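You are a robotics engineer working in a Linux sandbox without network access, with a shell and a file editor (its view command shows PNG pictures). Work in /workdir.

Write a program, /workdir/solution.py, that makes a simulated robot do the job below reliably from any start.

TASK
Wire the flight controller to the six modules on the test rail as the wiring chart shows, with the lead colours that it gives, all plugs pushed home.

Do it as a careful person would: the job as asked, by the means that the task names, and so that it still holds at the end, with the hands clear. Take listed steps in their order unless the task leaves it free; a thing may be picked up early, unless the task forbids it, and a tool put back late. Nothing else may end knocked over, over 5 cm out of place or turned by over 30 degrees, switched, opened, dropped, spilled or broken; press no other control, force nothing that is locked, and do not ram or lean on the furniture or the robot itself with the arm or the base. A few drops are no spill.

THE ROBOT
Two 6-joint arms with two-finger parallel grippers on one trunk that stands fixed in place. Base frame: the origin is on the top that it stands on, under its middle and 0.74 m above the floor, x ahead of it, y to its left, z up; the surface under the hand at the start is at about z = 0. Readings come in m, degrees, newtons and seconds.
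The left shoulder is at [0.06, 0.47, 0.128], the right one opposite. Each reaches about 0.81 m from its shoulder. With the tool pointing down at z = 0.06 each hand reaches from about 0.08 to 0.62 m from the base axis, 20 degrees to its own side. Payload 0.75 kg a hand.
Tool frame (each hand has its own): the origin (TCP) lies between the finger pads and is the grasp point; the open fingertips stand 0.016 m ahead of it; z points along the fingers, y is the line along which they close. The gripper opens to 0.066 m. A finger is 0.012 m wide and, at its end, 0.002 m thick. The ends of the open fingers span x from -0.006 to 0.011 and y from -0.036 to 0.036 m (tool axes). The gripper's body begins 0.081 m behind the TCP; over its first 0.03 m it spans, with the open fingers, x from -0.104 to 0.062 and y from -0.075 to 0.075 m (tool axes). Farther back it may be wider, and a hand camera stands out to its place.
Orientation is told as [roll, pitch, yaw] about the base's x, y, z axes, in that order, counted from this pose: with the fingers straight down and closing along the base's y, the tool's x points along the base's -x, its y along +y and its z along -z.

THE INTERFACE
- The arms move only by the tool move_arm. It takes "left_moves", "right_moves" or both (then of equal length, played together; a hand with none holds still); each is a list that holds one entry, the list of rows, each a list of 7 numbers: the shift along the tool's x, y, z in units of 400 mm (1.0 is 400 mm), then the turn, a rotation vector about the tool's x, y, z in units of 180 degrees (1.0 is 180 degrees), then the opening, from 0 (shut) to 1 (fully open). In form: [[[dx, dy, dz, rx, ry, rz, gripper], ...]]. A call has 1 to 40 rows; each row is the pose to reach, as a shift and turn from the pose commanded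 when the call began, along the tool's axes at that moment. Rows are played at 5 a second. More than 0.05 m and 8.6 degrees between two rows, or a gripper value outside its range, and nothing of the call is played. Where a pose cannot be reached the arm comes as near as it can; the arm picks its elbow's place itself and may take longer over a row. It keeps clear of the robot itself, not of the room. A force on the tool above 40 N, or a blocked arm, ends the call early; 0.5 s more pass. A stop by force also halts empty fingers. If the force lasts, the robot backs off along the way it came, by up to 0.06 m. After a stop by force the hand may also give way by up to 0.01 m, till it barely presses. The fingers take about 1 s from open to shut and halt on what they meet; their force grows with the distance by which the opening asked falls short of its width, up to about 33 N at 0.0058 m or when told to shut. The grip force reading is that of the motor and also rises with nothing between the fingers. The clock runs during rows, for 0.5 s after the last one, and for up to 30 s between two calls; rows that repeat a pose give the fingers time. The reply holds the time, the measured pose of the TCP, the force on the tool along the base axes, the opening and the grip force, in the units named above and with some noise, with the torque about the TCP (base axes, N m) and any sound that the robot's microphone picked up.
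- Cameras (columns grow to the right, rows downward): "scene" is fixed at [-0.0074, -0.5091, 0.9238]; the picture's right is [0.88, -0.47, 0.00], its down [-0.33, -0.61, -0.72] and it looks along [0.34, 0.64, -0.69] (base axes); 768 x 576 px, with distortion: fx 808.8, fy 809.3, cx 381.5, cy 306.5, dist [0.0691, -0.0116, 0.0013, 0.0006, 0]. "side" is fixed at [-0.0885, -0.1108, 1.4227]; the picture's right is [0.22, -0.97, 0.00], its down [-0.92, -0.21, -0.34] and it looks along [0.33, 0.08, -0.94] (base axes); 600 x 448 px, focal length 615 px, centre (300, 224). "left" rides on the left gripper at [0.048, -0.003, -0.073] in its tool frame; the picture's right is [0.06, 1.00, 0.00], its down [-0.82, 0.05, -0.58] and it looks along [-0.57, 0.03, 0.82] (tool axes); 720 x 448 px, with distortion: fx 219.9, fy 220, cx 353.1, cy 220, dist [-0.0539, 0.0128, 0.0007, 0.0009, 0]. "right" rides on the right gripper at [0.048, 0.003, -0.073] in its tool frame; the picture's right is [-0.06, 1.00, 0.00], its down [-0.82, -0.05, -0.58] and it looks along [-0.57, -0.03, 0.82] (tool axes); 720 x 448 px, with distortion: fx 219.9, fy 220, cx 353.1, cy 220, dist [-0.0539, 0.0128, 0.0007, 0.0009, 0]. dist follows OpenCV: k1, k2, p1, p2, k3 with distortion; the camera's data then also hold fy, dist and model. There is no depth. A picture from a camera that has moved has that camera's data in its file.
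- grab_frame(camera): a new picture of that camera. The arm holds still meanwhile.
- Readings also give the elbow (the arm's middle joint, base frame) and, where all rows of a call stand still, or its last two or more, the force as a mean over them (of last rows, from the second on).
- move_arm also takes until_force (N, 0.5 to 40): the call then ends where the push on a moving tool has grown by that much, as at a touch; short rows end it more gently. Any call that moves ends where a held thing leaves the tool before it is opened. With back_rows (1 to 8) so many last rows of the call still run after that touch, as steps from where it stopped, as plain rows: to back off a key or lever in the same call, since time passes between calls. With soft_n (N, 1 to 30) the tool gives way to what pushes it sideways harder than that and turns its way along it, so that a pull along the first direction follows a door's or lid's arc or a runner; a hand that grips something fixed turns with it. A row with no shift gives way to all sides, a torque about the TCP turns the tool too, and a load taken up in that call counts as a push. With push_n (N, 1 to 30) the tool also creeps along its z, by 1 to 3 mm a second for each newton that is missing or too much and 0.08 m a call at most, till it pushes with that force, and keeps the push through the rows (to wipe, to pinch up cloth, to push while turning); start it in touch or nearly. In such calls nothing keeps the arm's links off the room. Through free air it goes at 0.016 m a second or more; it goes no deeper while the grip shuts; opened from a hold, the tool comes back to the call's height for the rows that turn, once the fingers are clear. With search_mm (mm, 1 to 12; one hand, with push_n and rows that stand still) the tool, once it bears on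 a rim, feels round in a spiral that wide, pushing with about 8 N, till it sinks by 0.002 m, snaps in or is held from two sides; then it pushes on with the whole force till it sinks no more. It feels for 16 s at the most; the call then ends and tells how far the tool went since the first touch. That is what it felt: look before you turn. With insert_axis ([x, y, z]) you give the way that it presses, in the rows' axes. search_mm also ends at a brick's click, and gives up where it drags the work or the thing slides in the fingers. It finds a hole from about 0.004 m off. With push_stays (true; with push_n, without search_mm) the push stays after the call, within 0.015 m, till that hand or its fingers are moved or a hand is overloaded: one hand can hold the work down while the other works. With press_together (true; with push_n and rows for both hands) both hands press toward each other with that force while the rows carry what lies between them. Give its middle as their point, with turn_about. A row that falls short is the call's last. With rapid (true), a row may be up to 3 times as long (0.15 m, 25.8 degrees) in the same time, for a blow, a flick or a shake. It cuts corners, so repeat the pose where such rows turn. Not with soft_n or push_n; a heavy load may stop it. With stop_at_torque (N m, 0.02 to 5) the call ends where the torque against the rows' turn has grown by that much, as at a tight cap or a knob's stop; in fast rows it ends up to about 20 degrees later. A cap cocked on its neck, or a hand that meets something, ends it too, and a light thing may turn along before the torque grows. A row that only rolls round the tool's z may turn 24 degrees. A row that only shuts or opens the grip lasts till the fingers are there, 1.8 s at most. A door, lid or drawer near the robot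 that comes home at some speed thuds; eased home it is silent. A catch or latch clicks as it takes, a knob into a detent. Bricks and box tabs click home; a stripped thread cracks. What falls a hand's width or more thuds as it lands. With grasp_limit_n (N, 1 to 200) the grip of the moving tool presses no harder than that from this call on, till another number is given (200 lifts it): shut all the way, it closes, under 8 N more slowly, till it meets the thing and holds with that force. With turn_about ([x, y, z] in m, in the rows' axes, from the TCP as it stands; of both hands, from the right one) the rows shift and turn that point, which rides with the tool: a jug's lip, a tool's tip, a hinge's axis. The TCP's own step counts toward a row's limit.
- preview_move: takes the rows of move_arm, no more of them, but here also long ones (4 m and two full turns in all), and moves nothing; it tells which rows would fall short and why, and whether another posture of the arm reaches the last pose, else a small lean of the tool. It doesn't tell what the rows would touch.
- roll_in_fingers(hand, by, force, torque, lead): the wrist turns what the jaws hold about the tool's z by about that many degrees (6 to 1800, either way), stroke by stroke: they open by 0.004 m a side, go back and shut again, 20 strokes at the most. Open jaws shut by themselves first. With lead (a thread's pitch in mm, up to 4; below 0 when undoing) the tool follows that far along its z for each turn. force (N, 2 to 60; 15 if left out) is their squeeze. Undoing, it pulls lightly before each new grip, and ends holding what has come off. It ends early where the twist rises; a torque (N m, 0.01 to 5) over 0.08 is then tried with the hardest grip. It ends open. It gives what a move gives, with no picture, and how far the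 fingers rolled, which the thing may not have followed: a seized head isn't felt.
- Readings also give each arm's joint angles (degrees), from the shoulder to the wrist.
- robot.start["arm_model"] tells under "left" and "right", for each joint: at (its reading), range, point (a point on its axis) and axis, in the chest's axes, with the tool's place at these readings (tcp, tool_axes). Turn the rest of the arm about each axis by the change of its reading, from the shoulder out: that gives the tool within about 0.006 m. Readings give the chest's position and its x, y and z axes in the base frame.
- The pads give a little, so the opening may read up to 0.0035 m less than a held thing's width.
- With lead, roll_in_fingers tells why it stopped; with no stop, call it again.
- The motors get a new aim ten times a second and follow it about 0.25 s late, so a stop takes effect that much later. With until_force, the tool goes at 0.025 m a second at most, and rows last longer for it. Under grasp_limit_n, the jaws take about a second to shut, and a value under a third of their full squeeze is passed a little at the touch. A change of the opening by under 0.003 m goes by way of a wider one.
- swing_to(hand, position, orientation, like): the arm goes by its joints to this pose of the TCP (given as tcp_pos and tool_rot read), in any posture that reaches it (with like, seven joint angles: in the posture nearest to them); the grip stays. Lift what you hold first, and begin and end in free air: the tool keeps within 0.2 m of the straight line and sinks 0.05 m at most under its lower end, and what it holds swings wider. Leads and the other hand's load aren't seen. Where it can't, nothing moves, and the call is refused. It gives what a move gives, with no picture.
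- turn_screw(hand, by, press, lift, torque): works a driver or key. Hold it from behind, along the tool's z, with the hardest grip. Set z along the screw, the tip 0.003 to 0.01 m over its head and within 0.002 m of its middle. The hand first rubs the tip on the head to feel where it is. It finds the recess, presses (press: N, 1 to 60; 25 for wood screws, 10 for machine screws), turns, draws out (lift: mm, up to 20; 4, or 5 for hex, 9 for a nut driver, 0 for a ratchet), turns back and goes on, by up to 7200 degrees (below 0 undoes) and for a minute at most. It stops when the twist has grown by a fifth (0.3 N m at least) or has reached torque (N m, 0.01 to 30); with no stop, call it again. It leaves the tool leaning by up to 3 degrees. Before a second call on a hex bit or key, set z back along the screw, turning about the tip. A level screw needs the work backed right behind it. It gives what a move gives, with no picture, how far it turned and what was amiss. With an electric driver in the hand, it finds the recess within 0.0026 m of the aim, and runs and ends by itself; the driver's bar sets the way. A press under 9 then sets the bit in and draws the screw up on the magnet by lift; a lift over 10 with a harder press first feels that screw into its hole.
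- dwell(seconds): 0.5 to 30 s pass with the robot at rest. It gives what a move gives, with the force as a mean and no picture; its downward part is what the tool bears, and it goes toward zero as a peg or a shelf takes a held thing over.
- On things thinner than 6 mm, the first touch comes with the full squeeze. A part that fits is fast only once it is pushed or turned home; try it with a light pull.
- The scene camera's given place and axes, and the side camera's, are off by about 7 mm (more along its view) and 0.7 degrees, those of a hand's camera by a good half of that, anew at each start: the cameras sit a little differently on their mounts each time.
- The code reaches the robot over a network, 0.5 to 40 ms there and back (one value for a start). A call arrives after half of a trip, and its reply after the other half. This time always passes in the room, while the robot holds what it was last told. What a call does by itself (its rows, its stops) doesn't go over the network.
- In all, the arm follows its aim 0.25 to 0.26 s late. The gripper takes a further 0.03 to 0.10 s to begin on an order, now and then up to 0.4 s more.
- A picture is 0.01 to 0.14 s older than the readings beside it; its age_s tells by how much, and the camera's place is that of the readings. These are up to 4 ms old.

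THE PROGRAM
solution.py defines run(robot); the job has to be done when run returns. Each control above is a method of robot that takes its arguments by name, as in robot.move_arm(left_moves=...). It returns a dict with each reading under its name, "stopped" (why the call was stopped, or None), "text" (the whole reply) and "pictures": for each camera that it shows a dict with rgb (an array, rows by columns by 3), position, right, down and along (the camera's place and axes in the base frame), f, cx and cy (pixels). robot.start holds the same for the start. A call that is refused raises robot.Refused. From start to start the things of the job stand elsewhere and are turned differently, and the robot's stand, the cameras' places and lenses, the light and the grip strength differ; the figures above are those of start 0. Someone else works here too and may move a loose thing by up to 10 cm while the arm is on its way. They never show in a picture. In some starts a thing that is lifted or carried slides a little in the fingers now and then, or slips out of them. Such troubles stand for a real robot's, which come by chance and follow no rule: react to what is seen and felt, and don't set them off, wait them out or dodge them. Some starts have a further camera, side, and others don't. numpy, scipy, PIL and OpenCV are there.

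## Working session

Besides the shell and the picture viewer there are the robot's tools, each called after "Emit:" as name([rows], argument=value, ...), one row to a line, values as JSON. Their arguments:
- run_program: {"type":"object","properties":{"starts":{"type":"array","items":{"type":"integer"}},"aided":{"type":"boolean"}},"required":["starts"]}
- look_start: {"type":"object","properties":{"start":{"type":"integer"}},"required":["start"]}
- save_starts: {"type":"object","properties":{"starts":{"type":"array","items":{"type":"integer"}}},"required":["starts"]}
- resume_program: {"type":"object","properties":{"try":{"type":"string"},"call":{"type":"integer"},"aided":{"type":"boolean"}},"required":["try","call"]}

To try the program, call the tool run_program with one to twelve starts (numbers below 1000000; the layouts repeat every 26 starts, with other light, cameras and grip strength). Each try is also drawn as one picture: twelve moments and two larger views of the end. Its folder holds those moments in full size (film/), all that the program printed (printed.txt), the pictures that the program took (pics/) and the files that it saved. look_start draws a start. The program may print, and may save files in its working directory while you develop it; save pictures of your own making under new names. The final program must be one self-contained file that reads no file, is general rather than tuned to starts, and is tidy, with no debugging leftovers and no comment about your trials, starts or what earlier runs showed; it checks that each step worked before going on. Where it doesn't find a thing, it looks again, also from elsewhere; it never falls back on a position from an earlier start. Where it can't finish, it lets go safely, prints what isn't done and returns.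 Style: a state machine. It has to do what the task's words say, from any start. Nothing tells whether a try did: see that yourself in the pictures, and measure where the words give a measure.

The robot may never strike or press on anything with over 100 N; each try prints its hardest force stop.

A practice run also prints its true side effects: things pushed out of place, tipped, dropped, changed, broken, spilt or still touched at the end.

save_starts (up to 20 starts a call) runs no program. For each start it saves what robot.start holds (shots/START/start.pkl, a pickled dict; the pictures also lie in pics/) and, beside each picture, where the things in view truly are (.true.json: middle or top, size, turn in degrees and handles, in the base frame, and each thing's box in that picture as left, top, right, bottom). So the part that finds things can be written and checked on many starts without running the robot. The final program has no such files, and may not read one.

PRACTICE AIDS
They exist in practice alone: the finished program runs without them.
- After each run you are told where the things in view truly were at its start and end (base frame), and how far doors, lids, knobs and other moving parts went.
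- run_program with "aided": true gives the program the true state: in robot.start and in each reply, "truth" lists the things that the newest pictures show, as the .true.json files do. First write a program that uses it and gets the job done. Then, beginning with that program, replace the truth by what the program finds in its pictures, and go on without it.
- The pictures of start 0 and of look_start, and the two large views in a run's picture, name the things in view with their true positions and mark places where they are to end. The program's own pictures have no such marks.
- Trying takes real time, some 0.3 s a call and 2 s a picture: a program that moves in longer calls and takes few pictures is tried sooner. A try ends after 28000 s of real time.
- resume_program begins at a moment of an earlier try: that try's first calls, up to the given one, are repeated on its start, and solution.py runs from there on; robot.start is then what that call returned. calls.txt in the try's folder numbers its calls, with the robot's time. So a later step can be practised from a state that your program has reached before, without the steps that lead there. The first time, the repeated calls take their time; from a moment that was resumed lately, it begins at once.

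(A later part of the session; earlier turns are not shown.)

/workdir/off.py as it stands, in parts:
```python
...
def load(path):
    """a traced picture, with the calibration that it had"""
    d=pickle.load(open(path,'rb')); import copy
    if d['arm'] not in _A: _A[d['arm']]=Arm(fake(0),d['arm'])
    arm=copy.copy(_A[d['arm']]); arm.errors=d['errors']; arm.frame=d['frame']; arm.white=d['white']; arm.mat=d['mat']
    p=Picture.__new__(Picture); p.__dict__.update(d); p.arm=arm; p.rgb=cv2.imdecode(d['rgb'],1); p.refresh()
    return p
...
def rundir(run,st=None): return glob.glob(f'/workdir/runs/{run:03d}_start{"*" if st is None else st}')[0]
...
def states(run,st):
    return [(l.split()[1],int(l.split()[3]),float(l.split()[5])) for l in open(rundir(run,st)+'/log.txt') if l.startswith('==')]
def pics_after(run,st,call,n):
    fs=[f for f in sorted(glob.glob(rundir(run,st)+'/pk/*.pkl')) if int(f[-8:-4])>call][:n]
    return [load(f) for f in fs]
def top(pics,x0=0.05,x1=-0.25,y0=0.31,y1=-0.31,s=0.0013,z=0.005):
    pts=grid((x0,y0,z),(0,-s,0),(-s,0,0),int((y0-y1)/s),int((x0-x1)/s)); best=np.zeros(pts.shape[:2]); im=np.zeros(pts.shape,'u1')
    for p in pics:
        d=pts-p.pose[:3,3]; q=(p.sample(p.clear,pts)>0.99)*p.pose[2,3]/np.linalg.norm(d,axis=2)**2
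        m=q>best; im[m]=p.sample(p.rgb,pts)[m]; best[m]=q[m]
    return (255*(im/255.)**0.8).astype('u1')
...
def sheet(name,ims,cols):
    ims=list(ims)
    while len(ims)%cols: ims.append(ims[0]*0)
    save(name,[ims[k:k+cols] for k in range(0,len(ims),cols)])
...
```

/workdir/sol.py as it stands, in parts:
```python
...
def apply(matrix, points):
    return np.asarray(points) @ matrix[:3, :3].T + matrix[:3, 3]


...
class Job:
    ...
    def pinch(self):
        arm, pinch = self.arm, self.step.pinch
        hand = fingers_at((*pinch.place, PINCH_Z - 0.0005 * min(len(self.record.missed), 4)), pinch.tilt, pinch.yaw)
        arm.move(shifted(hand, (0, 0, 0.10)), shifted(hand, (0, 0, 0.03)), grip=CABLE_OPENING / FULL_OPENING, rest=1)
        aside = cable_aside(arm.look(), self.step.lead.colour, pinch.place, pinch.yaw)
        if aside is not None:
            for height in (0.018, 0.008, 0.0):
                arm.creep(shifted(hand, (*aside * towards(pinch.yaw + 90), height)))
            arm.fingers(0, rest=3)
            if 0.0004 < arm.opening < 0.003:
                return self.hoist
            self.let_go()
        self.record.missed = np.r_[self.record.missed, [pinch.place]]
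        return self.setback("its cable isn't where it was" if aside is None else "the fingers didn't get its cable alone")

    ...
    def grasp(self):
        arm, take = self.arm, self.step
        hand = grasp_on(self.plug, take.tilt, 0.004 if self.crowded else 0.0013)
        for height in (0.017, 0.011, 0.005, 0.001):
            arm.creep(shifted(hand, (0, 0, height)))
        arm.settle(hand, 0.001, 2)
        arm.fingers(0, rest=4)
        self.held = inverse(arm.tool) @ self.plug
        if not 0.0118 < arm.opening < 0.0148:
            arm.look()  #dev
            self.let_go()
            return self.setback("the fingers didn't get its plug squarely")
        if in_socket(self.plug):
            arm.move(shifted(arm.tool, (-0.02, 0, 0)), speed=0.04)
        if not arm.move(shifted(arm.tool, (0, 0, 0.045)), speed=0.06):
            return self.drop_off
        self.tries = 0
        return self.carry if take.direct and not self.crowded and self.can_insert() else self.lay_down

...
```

```bash
cd /workdir && cat > tl.py <<'E'
"""tl.py RUN ST [from to]: timeline"""
import sys,re,glob
d=glob.glob(f'/workdir/runs/{int(sys.argv[1]):03d}_start{sys.argv[2]}')[0]
lo,hi=(int(sys.argv[3]),int(sys.argv[4])) if len(sys.argv)>3 else (0,1e9)
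out=[];call=0;t=0;last=None
for l in open(d+'/log.txt'):
    l=l.rstrip()
    if l.startswith('== '):
        w=l.split(); call=int(w[3]); t=w[5]
        if w[1]=='scan': out.append([call,f'{call}/{t}s'])
        elif out and w[1] in('lay_down','check','finish'): out[-1].append(w[1])
        state=w[1]; continue
    if not out: continue
    o=out[-1]
    if l.startswith('# step'): o.append(re.sub(r'\], \[',' ',l[7:]).replace('[[','@').replace(']]','').replace(', ',','))
    elif l.startswith('# SETBACK'): o.append('!!'+l.split(' ',3)[3].replace("the fingers didn't get its",'bad').replace("its ",""))
    elif l.startswith('# in '): o.append('IN' if l.endswith('True') else 'miss'+l[l.index('['):l.index(']')+1].replace('  ',' '))
    elif l.startswith('# held'): 
        if float(l.split()[-1])<0.85: o.append('h'+l.split()[-1])
    elif l.startswith('# over') and float(l.split()[-1])>0.03: o.append(l[2:])
    elif l.startswith('# beside') and int(l.split()[-1])>3: o.append(l[2:])
    elif l.startswith('# aside'): o.append('a'+','.join(l.split()[2:]))
    elif l.startswith('# tip'): o.append('t')
    elif l.startswith('# FAULT'): o.append('FAULT')
    elif l.startswith('# verify'):
        w=l.split()
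        if float(w[-1])<0.7 or abs(float(w[-2]))>1.8: o.append('V'+','.join(w[2:]))
    elif ' mv ' in l:
        op=float(re.search(r'op(-?[\d.]+)',l)[1]); sq=float(re.search(r'sq(-?[\d.]+)',l)[1])
        if state in('pinch','grasp') and sq>10 and last is not None and last<10: o.append(f'op{op}')
        last=sq
        if 'pop' in l: o.append('POP')
        if 'left the tool' in l: o.append('SLIP')
        if 'passed its limit' in l or 'blocked' in l: o.append('FORCE')
        if 'thud' in l: o.append('thud')
for o in out:
    if lo<=o[0]<=hi: print(*o[1:])
E
cat > sv.py <<'E'
"""sv.py RUN ST [first last | list]: bird's-eye of scans with the step"""
from off import *
run,st=int(sys.argv[1]),int(sys.argv[2]); d=rundir(run,st)
scans=[c for n,c,t in states(run,st) if n=='scan']
if len(sys.argv)>3:
    scans=[c for c in scans if (int(sys.argv[3].split('-')[0])<=c<=int(sys.argv[3].split('-')[1]) if '-' in sys.argv[3] else str(c) in sys.argv[3].split(','))]
S=0.0019 if len(scans)>6 else 0.0012; steps=sorted(glob.glob(d+'/steps/*.pkl')); ims=[]
allscans=[c for n,c,t in states(run,st) if n=='scan']+[1e9]
for c in scans[:24]:
    nxt=min(x for x in allscans if x>c); mine=[f for f in steps if c<int(f[-8:-4])<nxt]
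    if not mine: continue
    s=pickle.load(open(mine[-1],'rb')); x0,y0=0.03,0.35
    im=np.ascontiguousarray(top(pics_after(run,st,c,5),x0=x0,x1=-0.43,y0=y0,y1=-0.35,s=S))
    px=lambda p: np.round((np.array([x0,y0])-np.asarray(p)[...,:2])[...,::-1]/S*16).astype('i4')
    for col,course,ends in s['leads']:
        for q in course[::3]: cv2.circle(im,px(q).tolist(),10,(0,0,0),-1,cv2.LINE_AA,4)
        for e in ends:
            if e[2,3]<0.018: cv2.polylines(im,[px(apply(e,[(-.012,-.009,0),(.012,-.009,0),(.022,0,0),(.012,.009,0),(-.012,.009,0)]))],True,(255,0,255),1,cv2.LINE_AA,4)
    m=s.get('marks',[])
    if len(m): cv2.circle(im,px(m[0]).tolist(),int(16*0.014/S),(0,255,255),1,cv2.LINE_AA,4); cv2.line(im,px(m[-2]).tolist(),px(m[-1]).tolist(),(0,255,255),1,cv2.LINE_AA,4)
    cv2.putText(im,f"{c} {s['text']}",(3,im.shape[0]-6),0,0.45,(255,255,0),1); ims.append(im)
sheet('a',ims,4 if len(scans)>6 else 2 if len(ims)<5 else 3)
E
python3 tl.py 17 31; python3 tl.py 17 29 | cut -c1-170
```

```text
60/305s orange: lift white l yaw -106 to 0 @-255,-117 -417,-25 -225,-25 a-0.0005,1.0 op1.5
82/372s orange: lift orange l yaw -95 to 0 @-202,208 -234,-125 -37,-125 a0.0,1.0 op1.1
104/436s orange: take orange 10 l 30  @-66,-175 -10,-190 op12.7 t t IN
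147/534s orange: take orange 5 l 20  @-54,-119 -10,-73 op12.6 t IN
182/601s yellow: lift yellow l yaw -115 to 0 @-269,-184 -229,150 -37,150 a0.0005,0.99 op1.5
204/661s yellow: lift blue l yaw -106 to 15 @-254,80 -323,-287 -137,-237 a0.0005,0.99 op1.6
226/725s yellow: take yellow 7 l 20  @-64,185 -10,190 op12.7 t t IN
269/791s yellow: take yellow 1 l 20  @-56,120 -10,44 op12.7 t IN
305/848s red: take red 2 l 30  @-25,16 -10,14 op12.9 t t IN
347/917s red: take red 11 l 20 relay @-31,-29 -10,-245 op12.7 lay_down
374/958s red: take red 11 r 10  @-99,-217 -10,-245 op12.9 t IN
411/1023s white: take white 0 l 20  @-251,12 -10,73 op12.8 h0.64 lay_down
439/1066s white: lift white l yaw 21 to 0 @-235,119 -317,-12 -125,-12 a-0.0035,1.0 op0.0 !!bad cable alone
458/1095s white: lift white l yaw -131 to 0 @-250,108 -332,-12 -125,-12 a0.0025,1.0 op0.5
480/1147s white: take white 0 l 20  @-159,17 -10,73 op12.4 h0.62 lay_down
506/1194s white: take white 0 l 20  @-57,87 -10,73 op12.5 h0.65 lay_down
533/1240s white: take white 0 l 20  @-55,87 -10,73 op12.9 h0.62 lay_down
561/1289s white: take white 0 l 20  @-53,86 -10,73 op12.8 h0.66 t IN
598/1352s white: take white 9 l 20  @-175,-65 -10,-135 op12.8 t miss[ 0.9 -2.8 -3.2] t t t FORCE !!plug didn't go in lay_down
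664/1499s white: take white 9 l 10  @-53,-137 -10,-135 op12.9 h0.75 t t IN
707/1591s green: lift green l yaw 4 to 0 @-216,225 -417,25 -187,25 a0.001,1.0 op1.6
729/1640s green: take green 3 l 20  @-291,-25 -10,-14 op12.8 t t t miss[ 1.5 -3.1 0.3] t t t t t t !!plug didn't go in lay_down
822/1833s green: lift green l yaw 12 to 0 @-117,-53 -379,25 -187,25 a0.0,0.98 op1.1
844/1888s green: take green 3 l 10  @-204,-4 -10,-14 op13.0 h0.73 lay_down
872/1935s green: take green 8 l 20  @-160,79 -10,135 beside 47 op12.5 lay_down
899/1978s green: take green 8 l 20  @-82,142 -10,135 op13.0 t IN
936/2041s green: take green 3 l 10  @-61,97 -10,-14 op12.9 t IN
972/2120s blue: lift blue l yaw -71 to 0 @-322,-322 -392,50 -200,50 a-0.008,0.0 !!cable isn't where it was
985/2150s blue: lift blue l yaw -90 to 0 @-325,-300 -392,50 -200,50 a0.007,0.98 op0.0 !!bad cable alone
1004/2194s blue: lift blue l yaw -89 to 0 @-334,-312 -407,50 -200,50 a0.007,0.57 op1.1
1026/2263s blue: take blue 4 l 20  @-240,38 -10,-44 op12.8 t IN
1063/2332s blue: take blue 6 l 20  @-214,86 -10,245 op12.8 t IN
1100/2410s check finish
129/696s white: lift blue l yaw -93 to 0 @-201,60 -404,75 -212,75 a-0.0005,1.0 op1.2
150/768s white: lift red l yaw -100 to -60 @-277,-12 -333,-96 -237,-262 a0.0,0.94 op1.0
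172/820s white: take white 9 l 20  @-81,-153 -10,-135 op12.7 t miss[-1.1 -4.3 -3.6] t t IN
226/928s white: take white 0 l 20  @-61,-111 -10,73 op12.6 t IN
261/982s red: lift yellow l yaw -102 to 30 @-216,-170 -316,-8 -150,88 a0.0,0.99 op1.5
283/1033s red: take red 11 r 20  @-271,-265 -10,-245 op12.9 t IN
321/1092s red: take red 2 l 20  @-101,-179 -10,14 op12.9 t t IN
365/1165s orange: lift orange l yaw 67 to -15 @-192,196 -360,-75 -175,-125 a0.001,0.99 op1.1
387/1221s orange: take orange 5 l 20  @-182,-81 -10,-73 op12.7 t miss[-0.1 -3.3 -4.5] t t t t t t !!plug didn't go in lay_down
468/1396s orange: lift yellow l yaw -66 to 15 @-319,-3 -223,100 -37,150 a0.0005,0.99 op0.0 !!bad cable alone
487/1426s orange: lift yellow l yaw -28 to 15 @-307,-18 -237,96 -37,150 a-0.001,0.98 op0.0 !!bad cable alone
506/1458s orange: lift yellow l yaw -2 to 15 @-291,-21 -252,93 -37,150 a-0.001,0.99 op1.4
528/1512s orange: take orange 5 l 10  @-40,-61 -10,-73 op0.1 !!bad plug squarely
553/1555s orange: take orange 5 l 10  @-38,-61 -10,-73 op0.0 !!bad plug squarely
578/1594s orange: lift orange l yaw 22 to -15 @-199,12 -360,-75 -175,-125 a-0.001,1.0 op1.9
600/1645s orange: take orange 5 l 10  @-176,-100 -10,-73 op0.2 !!bad plug squarely
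625/1685s orange: take orange 5 l 10  @-174,-94 -10,-73 op0.1 !!bad plug squarely
650/1726s orange: take orange 5 l 10  @-172,-92 -10,-73 op0.1 !!bad plug squarely
675/1763s orange: lift orange l yaw -108 to -15 @-346,-85 -360,-75 -175,-125 a0.007,0.63 op0.9
697/1815s orange: take orange 5 l 10  @-179,-92 -10,-73 op0.2 !!bad plug squarely
722/1855s orange: take orange 5 l 10  @-177,-88 -10,-73 op0.0 !!bad plug squarely
747/1893s orange: take orange 5 l 10  @-175,-88 -10,-73 op0.2 !!bad plug squarely
772/1931s orange: lift orange l yaw -115 to -15 @-347,-75 -360,-75 -175,-125 a0.006,0.99 op1.2
794/1982s orange: take orange 5 l 10  @-187,-65 -10,-73 op0.1 !!bad plug squarely
819/2021s yellow: lift green l yaw -22 to 30 @-219,306 -337,-315 -137,-200 a0.001,0.99 op1.1
841/2092s yellow: take yellow 7 l 20  @-59,165 -10,190 op0.0 !!bad plug squarely
866/2144s yellow: lift yellow l yaw -125 to 0 @-242,142 -229,150 -37,150 a0.001,0.96 FORCE !!bad cable alone
885/2190s yellow: lift yellow l yaw 31 to 0 @-236,157 -244,150 -37,150 a-0.0035,0.97 op0.3 FORCE !!bad cable alone
904/2235s yellow: lift yellow l yaw 7 to 0 @-222,165 -259,150 -37,150 a-0.0015,0.98 op1.1
926/2285s yellow: lift blue l yaw -80 to 0 @-432,73 -427,13 -225,13 a-0.008,0.0 !!cable isn't where it was
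939/2312s yellow: lift blue l yaw -58 to 0 @-425,59 -442,13 -225,13 a-0.008,0.0 !!cable isn't where it was
952/2337s yellow: lift blue l yaw -40 to 0 @-413,46 -442,13 -225,13 a-0.008,0.0 !!cable isn't where it was
965/2366s yellow: lift blue l yaw -26 to 0 @-401,36 -455,13 -225,13 a0.0045,0.8 FORCE !!bad cable alone
984/2409s yellow: lift blue l yaw -13 to 0 @-385,33 -455,13 -225,13 a-0.001,0.98 op1.5
1006/2466s yellow: take yellow 7 l 20  @-122,199 -10,190 op12.9 t IN
1043/2693s yellow: take yellow 1 l 20  @-76,126 -10,44 op12.9 t IN
1079/2801s blue: lift blue l yaw -13 to -15 @-417,75 -383,77 -187,25 a-0.0025,0.89 FORCE !!bad cable alone
1098/2836s blue: lift blue l yaw -19 to 15 @-403,70 -392,-5 -187,50 a0.0,0.97 FORCE !!bad cable alone
1117/2865s blue: lift blue l yaw -21 to 15 @-389,63 -407,-9 -187,50 a0.0015,0.98 FORCE !!bad cable alone
1136/2894s blue: lift blue l yaw 4 to -15 @-447,78 -397,69 -187,13 a-0.008,0.0 !!cable isn't where it was
1149/2924s blue: lift blue l yaw -15 to -15 @-371,57 -410,72 -187,13 a0.0,0.99 op1.6
1171/3004s blue: lift blue l yaw -43 to 0 @-401,-13 -379,25 -187,25 a0.0055,0.99 op0.1 !!bad cable alone
1190/3037s blue: lift blue l yaw -30 to 0 @-388,-23 -394,25 -187,25 a0.0045,0.97 op0.6
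1212/3089s blue: take blue 4 l 20  @-241,-6 -10,-44 op12.7 t t IN
1254/3166s blue: take blue 6 l 20  @-216,68 -10,245 op12.9 t t t t t IN
1316/3287s green: lift green l yaw -115 to 0 @-323,-257 -379,25 -187,25 a0.0,1.0 op1.4
1338/3342s green: take green 3 l 20  @-216,5 -10,-14 op13.0 h0.82 t t IN
1381/3438s green: take green 8 l 20  @-191,87 -10,135 op12.9 h0.75 t IN
1418/3510s none [] none []
1437/3547s none [] none []
1455/3585s none [] none []
1473/3624s none [] none []
1491/3664s check finish
```

```bash
cd /workdir && awk '$1>=408 && $1<=468 && $2=="mv" || /^# (tip|in |held)/ && f {print} $1==405{f=1} $1==468{f=0}' runs/017_start29/log.txt | cut -c1-250 | sed 's/  */ /g'; awk '$1>=539 && $1<=552 && $2=="mv" {print}' runs/017_start29/log.txt | cut -c1-150| sed 's/  */ /g'
```

```text
408 mv l n1 [-185.6 -79.1 19.7] [ -0.1 -20.2 -21.8] e[-3.2 3.7 -4.1] F[ 0.6 -1.5 0.8] op24.0 sq0.0 
409 mv l n5 [-186.3 -78.4 19.3] [ 0.1 -20. -21.9] e[-2.5 3. -3.7] F[-0.2 0. 4.2] op12.7 sq32.7 
410 mv l n5 [-187. -77.3 60.1] [ 0.5 -19.5 -21.9] e[-0.6 -3.3 10.1] F[ 0.4 -1.1 -4.3] op12.7 sq33.1 
# held [ 1. 0.4 14.6] [-180. -21.1 179.7] 0.93
412 mv l n8 [-56. -74.2 40.9] [ -0.4 -21.5 -0.1] e[-0.9 2.3 -7.3] F[ 0.8 -1.2 1.1] op12.7 sq32.8 
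413 mv l n3 [-48.5 -75.5 34. ] [ -0.3 -21.2 -0.3] e[ 1.5 -0.5 -1.4] F[-4.7 4.5 0.3] op12.7 sq33.2 
# held [ 0.8 0.1 14.2] [180. -21.4 179.8] 0.93
415 mv l n2 [-41.5 -72. 34.1] [ -0.2 -20.9 0.2] e[ 1.1 -0.7 -1.8] F[-4.8 6. -0.3] op12.7 sq33.4 
416 mv l n2 [-36.5 -73.5 33.9] [ 0.2 -21.4 -0.1] e[ 2.1 0.5 -1.3] F[-4.8 5.2 -0.6] op12.7 sq33.0 
417 mv l n2 [-30.2 -71.5 34.8] [ 0.4 -21.6 -0.1] e[ 1.2 -0.5 -1.5] F[-5.7 5.1 0.3] op12.7 sq33.0 
418 mv l n1 [-28.8 -71.7 34.5] [ -0.1 -21. 0.1] e[ 2. -1.7 -1.8] F[-4.3 4.8 0.9] op12.7 sq32.7 
419 mv l n1 [-24.2 -73.5 34. ] [ -0.3 -21.1 0.1] e[ 1.4 -0.7 -1.4] F[-4.6 5.1 -0.7] op12.7 sq33.1 
# tip [-2.8 -0.9 -0.6]
420 mv l n1 [-22.6 -74.8 33.2] [ 0. -21.1 -0.2] e[ 3.1 1. -0.5] F[-6.6 6.8 -0.3] op12.7 sq33.6 
422 mv l n2 [-21.2 -75.8 30.6] [ 1.4 -19.7 -1.8] e[1.9 2.3 1.9] F[-7.8 -2.1 4. ] op12.8 sq33.1 {'push_n': 15, 'search_mm': 3} the left tool went since the first touch: [0.0012, 0.0002, -0.0017]
# in 5 left 20 [-0.1 -3.3 -4.5] False
424 mv l n4 [-28.1 -62.9 35.9] [ 1.6 -21. -0.8] e[-19.8 -14.8 0.4] F[ 5.8 -6.1 -1.1] op12.7 sq33.0 
# held [ 1.2 0.2 13.6] [179.9 -12.6 179.6] 0.98
426 mv l n2 [-20.9 -58.7 41. ] [ 0.2 -13.9 0.7] e[-18.1 -15.4 -9.1] F[-4.9 4.8 0.3] op12.7 sq32.6 
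427 mv l n1 [-20.3 -60.9 36.9] [ 0.5 -13.2 1. ] e[-18.5 -14.9 -9.4] F[-4.8 5.2 0.2] op12.7 sq33.0 
428 mv l n1 [-20. -62.7 35.5] [ 0.7 -12.9 0.7] e[-14.9 -13.3 -8.5] F[-7.1 6.7 -0.1] op12.7 sq33.1 
429 mv l n1 [-20. -64.8 34.6] [ 0.5 -12.6 0.4] e[-10.1 -12.1 -7.5] F[-9.4 6. 1. ] op12.7 sq32.9 
430 mv l n1 [-19.7 -68.1 33.5] [ 0.4 -12.4 0.3] e[-6.6 -9.1 -6.6] F[-14.7 9.2 1.2] op12.7 sq33.4 
# tip [-0.9 4.9 -1.1]
431 mv l n3 [-32.4 -61. 33.7] [ 0.8 -13. 0.5] e[-19.2 -13.5 0.8] F[ 6.4 -5.8 -1.2] op12.7 sq32.7 
432 mv l n3 [-26.2 -63.1 37.6] [ -0.5 -13.6 1.7] e[-16.6 -14. -9.6] F[-5.7 4.8 0.2] op12.7 sq32.6 
433 mv l n1 [-21.2 -62.6 35.4] [ 0.2 -13.4 0.7] e[-17.2 -13.8 -9.4] F[-5.4 4.9 0.7] op12.7 sq33.2 
434 mv l n1 [-20.1 -62.5 34. ] [ 0.7 -12.8 0.5] e[-15.2 -12.9 -8.6] F[-6.8 4.9 -0.8] op12.7 sq33.3 
435 mv l n1 [-19.9 -64.2 33.5] [ 0.8 -12.3 0.3] e[-11.2 -11.4 -7.8] F[-9.8 7.8 -0.2] op12.7 sq32.5 
436 mv l n1 [-19.4 -66.5 32.5] [ 0.9 -12. 0.2] e[ -7.4 -10. -6.2] F[-11.5 6.8 1.9] op12.7 sq33.3 
# tip [-0.8 6.7 -2.2]
437 mv l n3 [-33.8 -59.8 34.8] [ 0.7 -13.1 0.9] e[-18.8 -13.7 0.9] F[ 6. -6.2 -1.6] op12.7 sq32.7 
438 mv l n3 [-26.1 -62.4 36.5] [ -0.2 -13.4 1.9] e[-17.2 -14. -9.1] F[-6.4 5.6 -0.5] op12.7 sq32.8 
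439 mv l n1 [-21.9 -61.3 35.6] [ 0.3 -12.9 1. ] e[-17.3 -14.1 -9.5] F[-5.6 5.2 -0.7] op12.7 sq32.8 
440 mv l n1 [-20. -62.9 34.1] [ 0.6 -12.8 0.7] e[-15.6 -12.3 -8.8] F[-7.1 4.9 -0.8] op12.7 sq32.8 
441 mv l n1 [-20. -64.1 33.5] [ 0.8 -12.5 0.5] e[-11.5 -11.2 -7.8] F[-10.3 7.4 0.7] op12.7 sq33.6 
442 mv l n1 [-19.8 -67.5 32.8] [ 0.6 -12. 0.1] e[-7. -9.2 -6.4] F[-13.2 9.2 0.3] op12.7 sq33.0 
# tip [-1.1 5.6 -1.9]
443 mv l n3 [-33.3 -60.2 34.1] [ 0.7 -13. 0.8] e[-18.8 -13.3 1.8] F[ 5.9 -6.4 -2.5] op12.7 sq33.0 
444 mv l n2 [-33.2 -49.7 35.2] [ 0.9 -13.7 1.8] e[-17.1 -11.6 0.9] F[ 7.1 -5.6 -0.6] op12.7 sq33.1 
# held [ 0.6 0.1 13.5] [180. -12.5 179.6] 0.97
446 mv l n4 [-26. -61.3 36.6] [ 0.4 -13.2 0.9] e[-17.7 -14.2 -9.3] F[-5.7 5.5 0.4] op12.7 sq32.9 
447 mv l n1 [-21.7 -62.9 36.2] [ 0.4 -13.2 1. ] e[-17.3 -13.2 -9.3] F[-5.6 5.3 -0.4] op12.7 sq32.8 
448 mv l n1 [-20. -63.3 35.6] [ 0.2 -12.8 0.4] e[-14.7 -13.1 -8. ] F[-8.4 6. 0.2] op12.7 sq32.7 
449 mv l n1 [-19.8 -65.9 34.6] [ 0.2 -12.4 0.4] e[-11.1 -10.4 -7.5] F[-10.5 6.7 1. ] op12.7 sq33.0 
450 mv l n1 [-19.7 -67.4 33.7] [ 0.3 -12.2 0.4] e[-7.4 -9. -6.8] F[-13.6 7.7 0.9] op12.7 sq33.6 
# tip [-0.5 5.5 -0.6]
451 mv l n3 [-33.6 -61. 35.2] [ 0.1 -13.3 1. ] e[-18.4 -13.6 1.4] F[ 6.4 -5.7 -1.4] op12.7 sq33.0 
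452 mv l n3 [-26.1 -63.4 36.4] [ 0. -13.3 2. ] e[-17.5 -12.8 -9.5] F[-5.5 5.5 -1.4] op12.7 sq33.0 
453 mv l n1 [-22.2 -62.4 36.5] [ 0. -13.1 1. ] e[-17. -13.4 -9.6] F[-5.2 4.9 -0.8] op12.7 sq32.7 
454 mv l n1 [-20. -62.9 34.6] [ 0.2 -12.9 0.8] e[-15.7 -12.5 -8.9] F[-7.2 4.4 0.6] op12.7 sq32.8 
455 mv l n1 [-19.7 -64.2 33.3] [ 0.7 -12.3 0.3] e[-12.2 -10.9 -7.9] F[-11.1 7.4 0.5] op12.7 sq33.1 
456 mv l n1 [-19.7 -66.4 32.7] [ 0.8 -12. 0.1] e[-8.1 -9.6 -6.7] F[-13.5 8.2 0.7] op12.7 sq32.8 
# tip [-0.6 6.6 -1.7]
457 mv l n3 [-34.7 -60.1 34. ] [ 0.5 -12.8 1. ] e[-18.5 -13.1 1.5] F[ 6.5 -6.6 -1.4] op12.7 sq32.2 
458 mv l n3 [-26.8 -62. 37.1] [ -0.2 -13.2 2.1] e[-17.3 -13.8 -9.8] F[-5.2 6.1 0.4] op12.7 sq33.7 
459 mv l n1 [-22.7 -62.3 35.2] [ 0.4 -13. 1. ] e[-17. -13. -9.5] F[-6.6 5.3 -0.3] op12.7 sq33.1 
460 mv l n1 [-19.9 -61.7 35.5] [ 0.4 -12.7 0.4] e[-15.5 -13.9 -9.4] F[-6. 4. 0.] op12.7 sq32.5 
461 mv l n1 [-19.8 -64.3 33.7] [ 0.4 -12.5 0.4] e[-11.6 -11.5 -8.4] F[-10. 6.4 0.7] op12.7 sq32.7 
462 mv l n1 [-19.7 -67.6 32.1] [ 0.5 -11.9 0.5] e[-7.6 -8.9 -6.5] F[-13.4 7.8 1.5] op12.7 sq32.7 
# tip [-0.5 5.4 -2.4]
463 mv l n3 [-34. -61.1 34.6] [ 0.6 -13.3 0.9] e[-18.4 -12.8 1.3] F[ 6.4 -5.6 -2. ] op12.7 sq32.6 
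464 mv l n2 [-34.1 -51.6 34.7] [ 1. -14.1 2. ] e[-16.9 -10.8 1.5] F[ 6.3 -7.5 -1.4] op12.7 sq32.8 
465 mv l n7 [-45.2 -62.4 31.4] [ 0.3 -21. 1.3] e[-19.9 -10.4 -12.9] F[-0.4 0.2 1.6] op12.7 sq33.5 
466 mv l n3 [-45.8 -61.8 21.7] [ 0.6 -20.7 1.3] e[-22. -11.9 -13.6] F[ 0.2 -0.5 2.1] op12.7 sq33.2 
467 mv l n4 [-46.2 -61.5 20.1] [ 0.7 -20.6 1.3] e[-21.6 -12.2 -12. ] F[-1.1 0.7 2. ] op21.8 sq0.1 
468 mv l n4 [-42.9 -52.4 43.7] [ 0.7 -21.2 2.2] e[-17.8 -11.6 1.5] F[ 3.6 -4.3 -2.5] op21.8 sq0.1 
540 mv l n9 [-43. -46.5 88. ] [ -0. -11. -4.3] e[-20. -12.8 -11.5] F[ 2.4 -1.5 2.6] op24.1 sq0.1 
542 mv l n4 [-31.1 -50.8 48.2] [ 0.2 -10.7 -4. ] e[-15.6 -13.4 -8.8] F[-5.6 4.3 1.3] op24.1 sq0.0 
544 mv l n3 [-30.2 -51.5 39.4] [ 0. -10.5 -4.1] e[-20.4 -9.9 -13.6] F[ 1.1 -0.4 1.4] op24.1 sq0.1 
545 mv l n2 [-30.2 -51.7 33. ] [ -0. -10.5 -4.3] e[-20.4 -9.6 -13.5] F[1.5 0.4 2.1] op24.1 sq0.0 
546 mv l n2 [-30.7 -51.2 27.3] [ -0. -10.4 -4.3] e[-20.1 -10. -14. ] F[ 0. -1.7 2.9] op24.1 sq0.0 
547 mv l n2 [-30.3 -51.7 26.5] [ -0.2 -10.5 -4.3] e[-20.9 -9.2 -18.1] F[-3.6 2.6 8.2] op24.3 sq0.1 
548 mv l n1 [-30.1 -51.9 26.3] [ -0.2 -10.5 -4.2] e[-21.2 -8.7 -21.6] F[-5.6 3.8 13.2] op23.7 sq0.0 
549 mv l n1 [-29.8 -52.2 26.3] [ -0.3 -10.6 -4.2] e[-21.8 -8.2 -23.7] F[-5. 4.1 15.7] op23.7 sq0.1 
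550 mv l n5 [-30.2 -57.7 26.5] [ -0.8 -11.2 -4. ] e[-21.6 -2.8 -23.8] F[-1. -0.1 12.5] op0.1 sq25.7 
552 mv l n4 [-27.7 -51.6 26.3] [ -0.2 -11. -3.9] e[-24. -8.8 -23.7] F[-0.9 1.4 16. ] op21.6 sq0.0 
```

```bash
cd /workdir && ls && wc -l src/* && cat src/30_arm.py
```

```text
ba.py
build.py
dev.py
geo.py
kin.py
lib0.py
mont.py
off.py
pics
runs
sfm.py
shots
sol.py
solution.py
src
start0
sv.py
t1.py
t2.py
t3.py
t4.py
t5.py
t6.py
t7.py
tl.py
tmp
   59 src/00_head.py
   65 src/10_geometry.py
   82 src/20_picture.py
  185 src/30_arm.py
   94 src/40_calibrate.py
  119 src/50_rail.py
   49 src/55_colour.py
  179 src/60_plugs.py
  170 src/62_cables.py
   89 src/65_chart.py
   49 src/70_survey.py
   77 src/75_grasps.py
  285 src/77_planner.py
  297 src/80_job.py
 1799 total


# --------------------------------------------------------------------------- the arm

class Arm:
    """One arm. Poses are true ones, in the rail's frame once that is known; 'reading' and 'aim' are the motors'."""

    def __init__(self, robot, name):
        self.robot, self.name = robot, name
        model = robot.start["arm_model"][name]
        chest = np.array(robot.start["chest position"])
        self.used = [j for j, axis in enumerate(model["axis"]) if np.any(axis)]
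        self.axes = np.array(model["axis"])[self.used]
        self.axes /= np.linalg.norm(self.axes, axis=1)[:, None]
        self.points = np.array(model["point"])[self.used] + chest
        self.zero = np.radians(model["at"])[self.used]
        self.limits = np.radians(model["range"])[self.used]
        u, _, v = np.linalg.svd(np.array(model["tool_axes"]).T)
        self.tool_at_zero = pose(u @ v, np.array(model["tcp"]) + chest)
        self.wrist = apply(inverse(self.tool_at_zero), self.points[4])
        self.length = np.linalg.norm(self.points[[2, 4]] - self.points[[1, 2]], axis=1).sum()
        self.errors, self.heard = np.zeros(12), ""
        self.frame = np.eye(4)
        self.read(robot.start)
        self.aim, self.grip = self.reading, min(1.0, self.opening / FULL_OPENING)
        self.lead, self.way = JOINT_LEAD.copy(), np.zeros(6, int)
        self.survey, self.room, self.white, self.mat = [], None, None, None

    # -- kinematics

    def chain(self, joints):
        """The tool's pose and its Jacobian."""
        link, lines = np.eye(4), []
        for axis, point, angle in zip(self.axes, self.points, joints - self.zero):
            lines.append((link[:3, :3] @ axis, apply(link, point)))
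            rotation = turn(axis * angle)
            link = link @ pose(rotation, point - rotation @ point)
        tool = link @ self.tool_at_zero
        axes, points = np.array(lines).transpose(1, 0, 2)
        return tool, np.c_[np.cross(axes, tool[:3, 3] - points), axes].T

    def bend(self, joints, offsets):
        """What offsets of the joints do to the hand."""
        return self.chain(joints + offsets)[0] @ inverse(self.chain(joints)[0])

    def solve(self, goal, joints):
        """Joint angles for a pose, and how far (m) they fall short of it."""
        weight = np.array([1, 1, 1, 0.2, 0.2, 0.2])
        for _ in range(40):
            tool, jacobian = self.chain(joints)
            miss, jacobian = weight * difference(goal, tool), weight[:, None] * jacobian
            if np.linalg.norm(miss) < 1e-6:
                break
            step = np.linalg.solve(jacobian.T @ jacobian + 1e-5 * np.eye(6), jacobian.T @ miss)
            joints = np.clip(joints + step / max(1, np.abs(step).max() / 0.3), *self.limits.T)
        return joints, np.linalg.norm(miss)

    def joints_for(self, goal, start=None):
        """The joint readings at which the hand truly has this pose, and how far they fall short."""
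        joints, short = self.solve(inverse(self.frame) @ goal, (self.joints if start is None else start) + self.errors[:6])
        return joints - self.errors[:6], short

    def stretch(self, goal):
        """The share of its length that the arm needs for a pose."""
        return np.linalg.norm(apply(goal, self.wrist) - self.shoulder) / self.length

    def reaches(self, *goals):
        """Whether the hand can go through these poses, one after the other."""
        joints = self.joints
        for goal in goals:
            if self.stretch(goal) > MOST_STRETCH:
                return False
            joints, short = self.joints_for(goal, joints)
            if short > 1e-4 or np.minimum(joints - self.limits[:, 0], self.limits[:, 1] - joints).min() < np.radians(3):
                return False
        return True

    def leaned(self, goal):
        """A pose in free air, its fingers leaned outward as far as the arm's length asks."""
        axis = np.cross(goal[:3, 3] - self.shoulder, (0, 0, 1))
        trials = [pose(turn(axis / np.linalg.norm(axis) * angle) @ goal[:3, :3], goal[:3, 3]) for angle in np.radians(range(0, 41, 5))]
        return next((trial for trial in trials if self.stretch(trial) < EASY_STRETCH), trials[-1])

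    @property
    def shoulder(self):
        return apply(self.frame, self.points[1])

    @property
    def tool(self):
        return self.frame @ self.bend(self.joints, self.errors[:6]) @ self.reading

    # -- talking to the robot

    def read(self, reply):
        name = self.name
        self.reading = pose(euler(*reply[name + "_tool_rot"]) @ FINGERS_DOWN, reply[name + "_tcp_pos"])
        self.joints = self.solve(self.reading, np.radians(reply[name + "_joint angles"])[self.used])[0]
        self.opening, self.squeeze = reply[name + "_opening"], reply[name + "_grip_force"]
        self.force = np.array(reply[name + "_contact_force"])
        self.stopped, self.text = reply["stopped"], reply["text"]
        self.heard += "".join(line for line in self.text.splitlines() if line.startswith("heard"))

    def look(self):
        picture = Picture(self, self.robot.grab_frame(camera=self.name)["pictures"][self.name])
        trace("picture", picture)  #dev
        return picture

    def has_heard(self, sound):
        """Whether this sound came since it was last asked for."""
        heard, self.heard = sound in self.heard, self.heard.replace(sound, "")
        return heard

    def play(self, aims, grip=None, speed=0.2, rest=0, **options):
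        """Lead the motors' aim through these poses. False if the call was stopped."""
        self.grip = self.grip if grip is None else grip
        path, last = [], self.aim
        for aim in aims:
            step = difference(aim, last)
            count = max(np.linalg.norm(step[:3]) / (speed * ROW_TIME), np.linalg.norm(step[3:]) / ROW_TURN, 1)
            count = int(np.ceil(count - 1e-6))
            path += [nudged(last, step * (k + 1) / count) for k in range(count)]
            last = aim
        path += path[-1:] * rest
        for first in range(0, len(path), 40):
            part = [inverse(self.aim) @ aim for aim in path[first:first + 40]]
            rows = [np.r_[row[:3, 3] / 0.4, turn_vector(row[:3, :3]) / np.pi, self.grip].tolist() for row in part]
            self.read(self.robot.move_arm(**{self.name + "_moves": [rows]}, **options))
            self.aim = path[first + len(rows) - 1]
            trace("move", self, len(rows), options)  #dev
            if self.stopped:
                self.aim = self.reading
                return False
        return True

    # -- moving against the joints' friction

    def note_leads(self, before, learning):
        """Each joint trails its aim by a lead that depends on the way it moves; keep those up to date."""
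        lead, went = self.solve(self.aim, self.joints)[0] - self.joints, self.joints - before
        trace("lead", self, lead, went)  #dev
        for j in np.flatnonzero(np.abs(went) > np.radians(0.04)):
            self.way[j] = way = int(went[j] > 0)
            if learning[j]:
                change = 0.7 * (lead[j] - self.lead[way, j])
                self.lead[:, j] += np.where(np.arange(2) == way, change, 0.5 * change)
        self.lead = np.clip(self.lead, JOINT_LEAD - LEAD_RANGE, JOINT_LEAD + LEAD_RANGE)

    def move(self, *goals, **options):
        """Go through true poses; the hand ends some millimetres off."""
        aims, joints = [], self.joints
        for goal in goals:
            before, joints = joints, self.joints_for(goal, joints)[0]
            way = np.clip((joints - before) / np.radians(0.5), -1, 1)
            aims.append(self.chain(joints + self.lead.mean(0) + 0.4 * way * (self.lead[1] - self.lead[0]))[0])
        if not self.play(aims, **options):
            return False
        self.note_leads(before, np.abs(joints - before) > np.radians(1.5))
        return True

    def creep(self, goal, slack=0.0008, **options):
        """One short step to a true pose. A joint turns back only if it is off by more than the slack."""
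        before, wanted = self.joints, self.joints_for(goal)[0]
        lever = np.maximum(np.linalg.norm(self.chain(before)[1][:3], axis=0), 0.06)
        way, every = (wanted > before).astype(int), np.arange(6)
        moving = np.abs(wanted - before) * lever > np.where(way == self.way, 0.00015, slack)
        aimed = np.where(moving, wanted + self.lead[way, every], self.solve(self.aim, before)[0])
        if not self.play([self.chain(aimed)[0]], **{"speed": 0.025, **options}):
            return False
        stuck = moving & (np.abs(self.joints - before) < np.radians(0.04))
        self.lead[way, every] += stuck * (2 * way - 1) * np.minimum(np.abs(wanted - before), 0.1 * (self.lead[1] - self.lead[0]))
        self.note_leads(before, moving)
        return True

    def miss(self, goal):
        return difference(goal, self.tool)

    def settle(self, goal, within=0.001, tries=4, **options):
        """Creep till the hand is that near to a true pose."""
        for _ in range(tries):
            if np.linalg.norm(self.miss(goal)[:3]) < within or not self.creep(goal, **options):
                break
        return np.linalg.norm(self.miss(goal)[:3]) < within

    def fingers(self, opening, rest=2, **options):
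        return self.play([self.aim], grip=opening / FULL_OPENING, rest=rest, **options)
```

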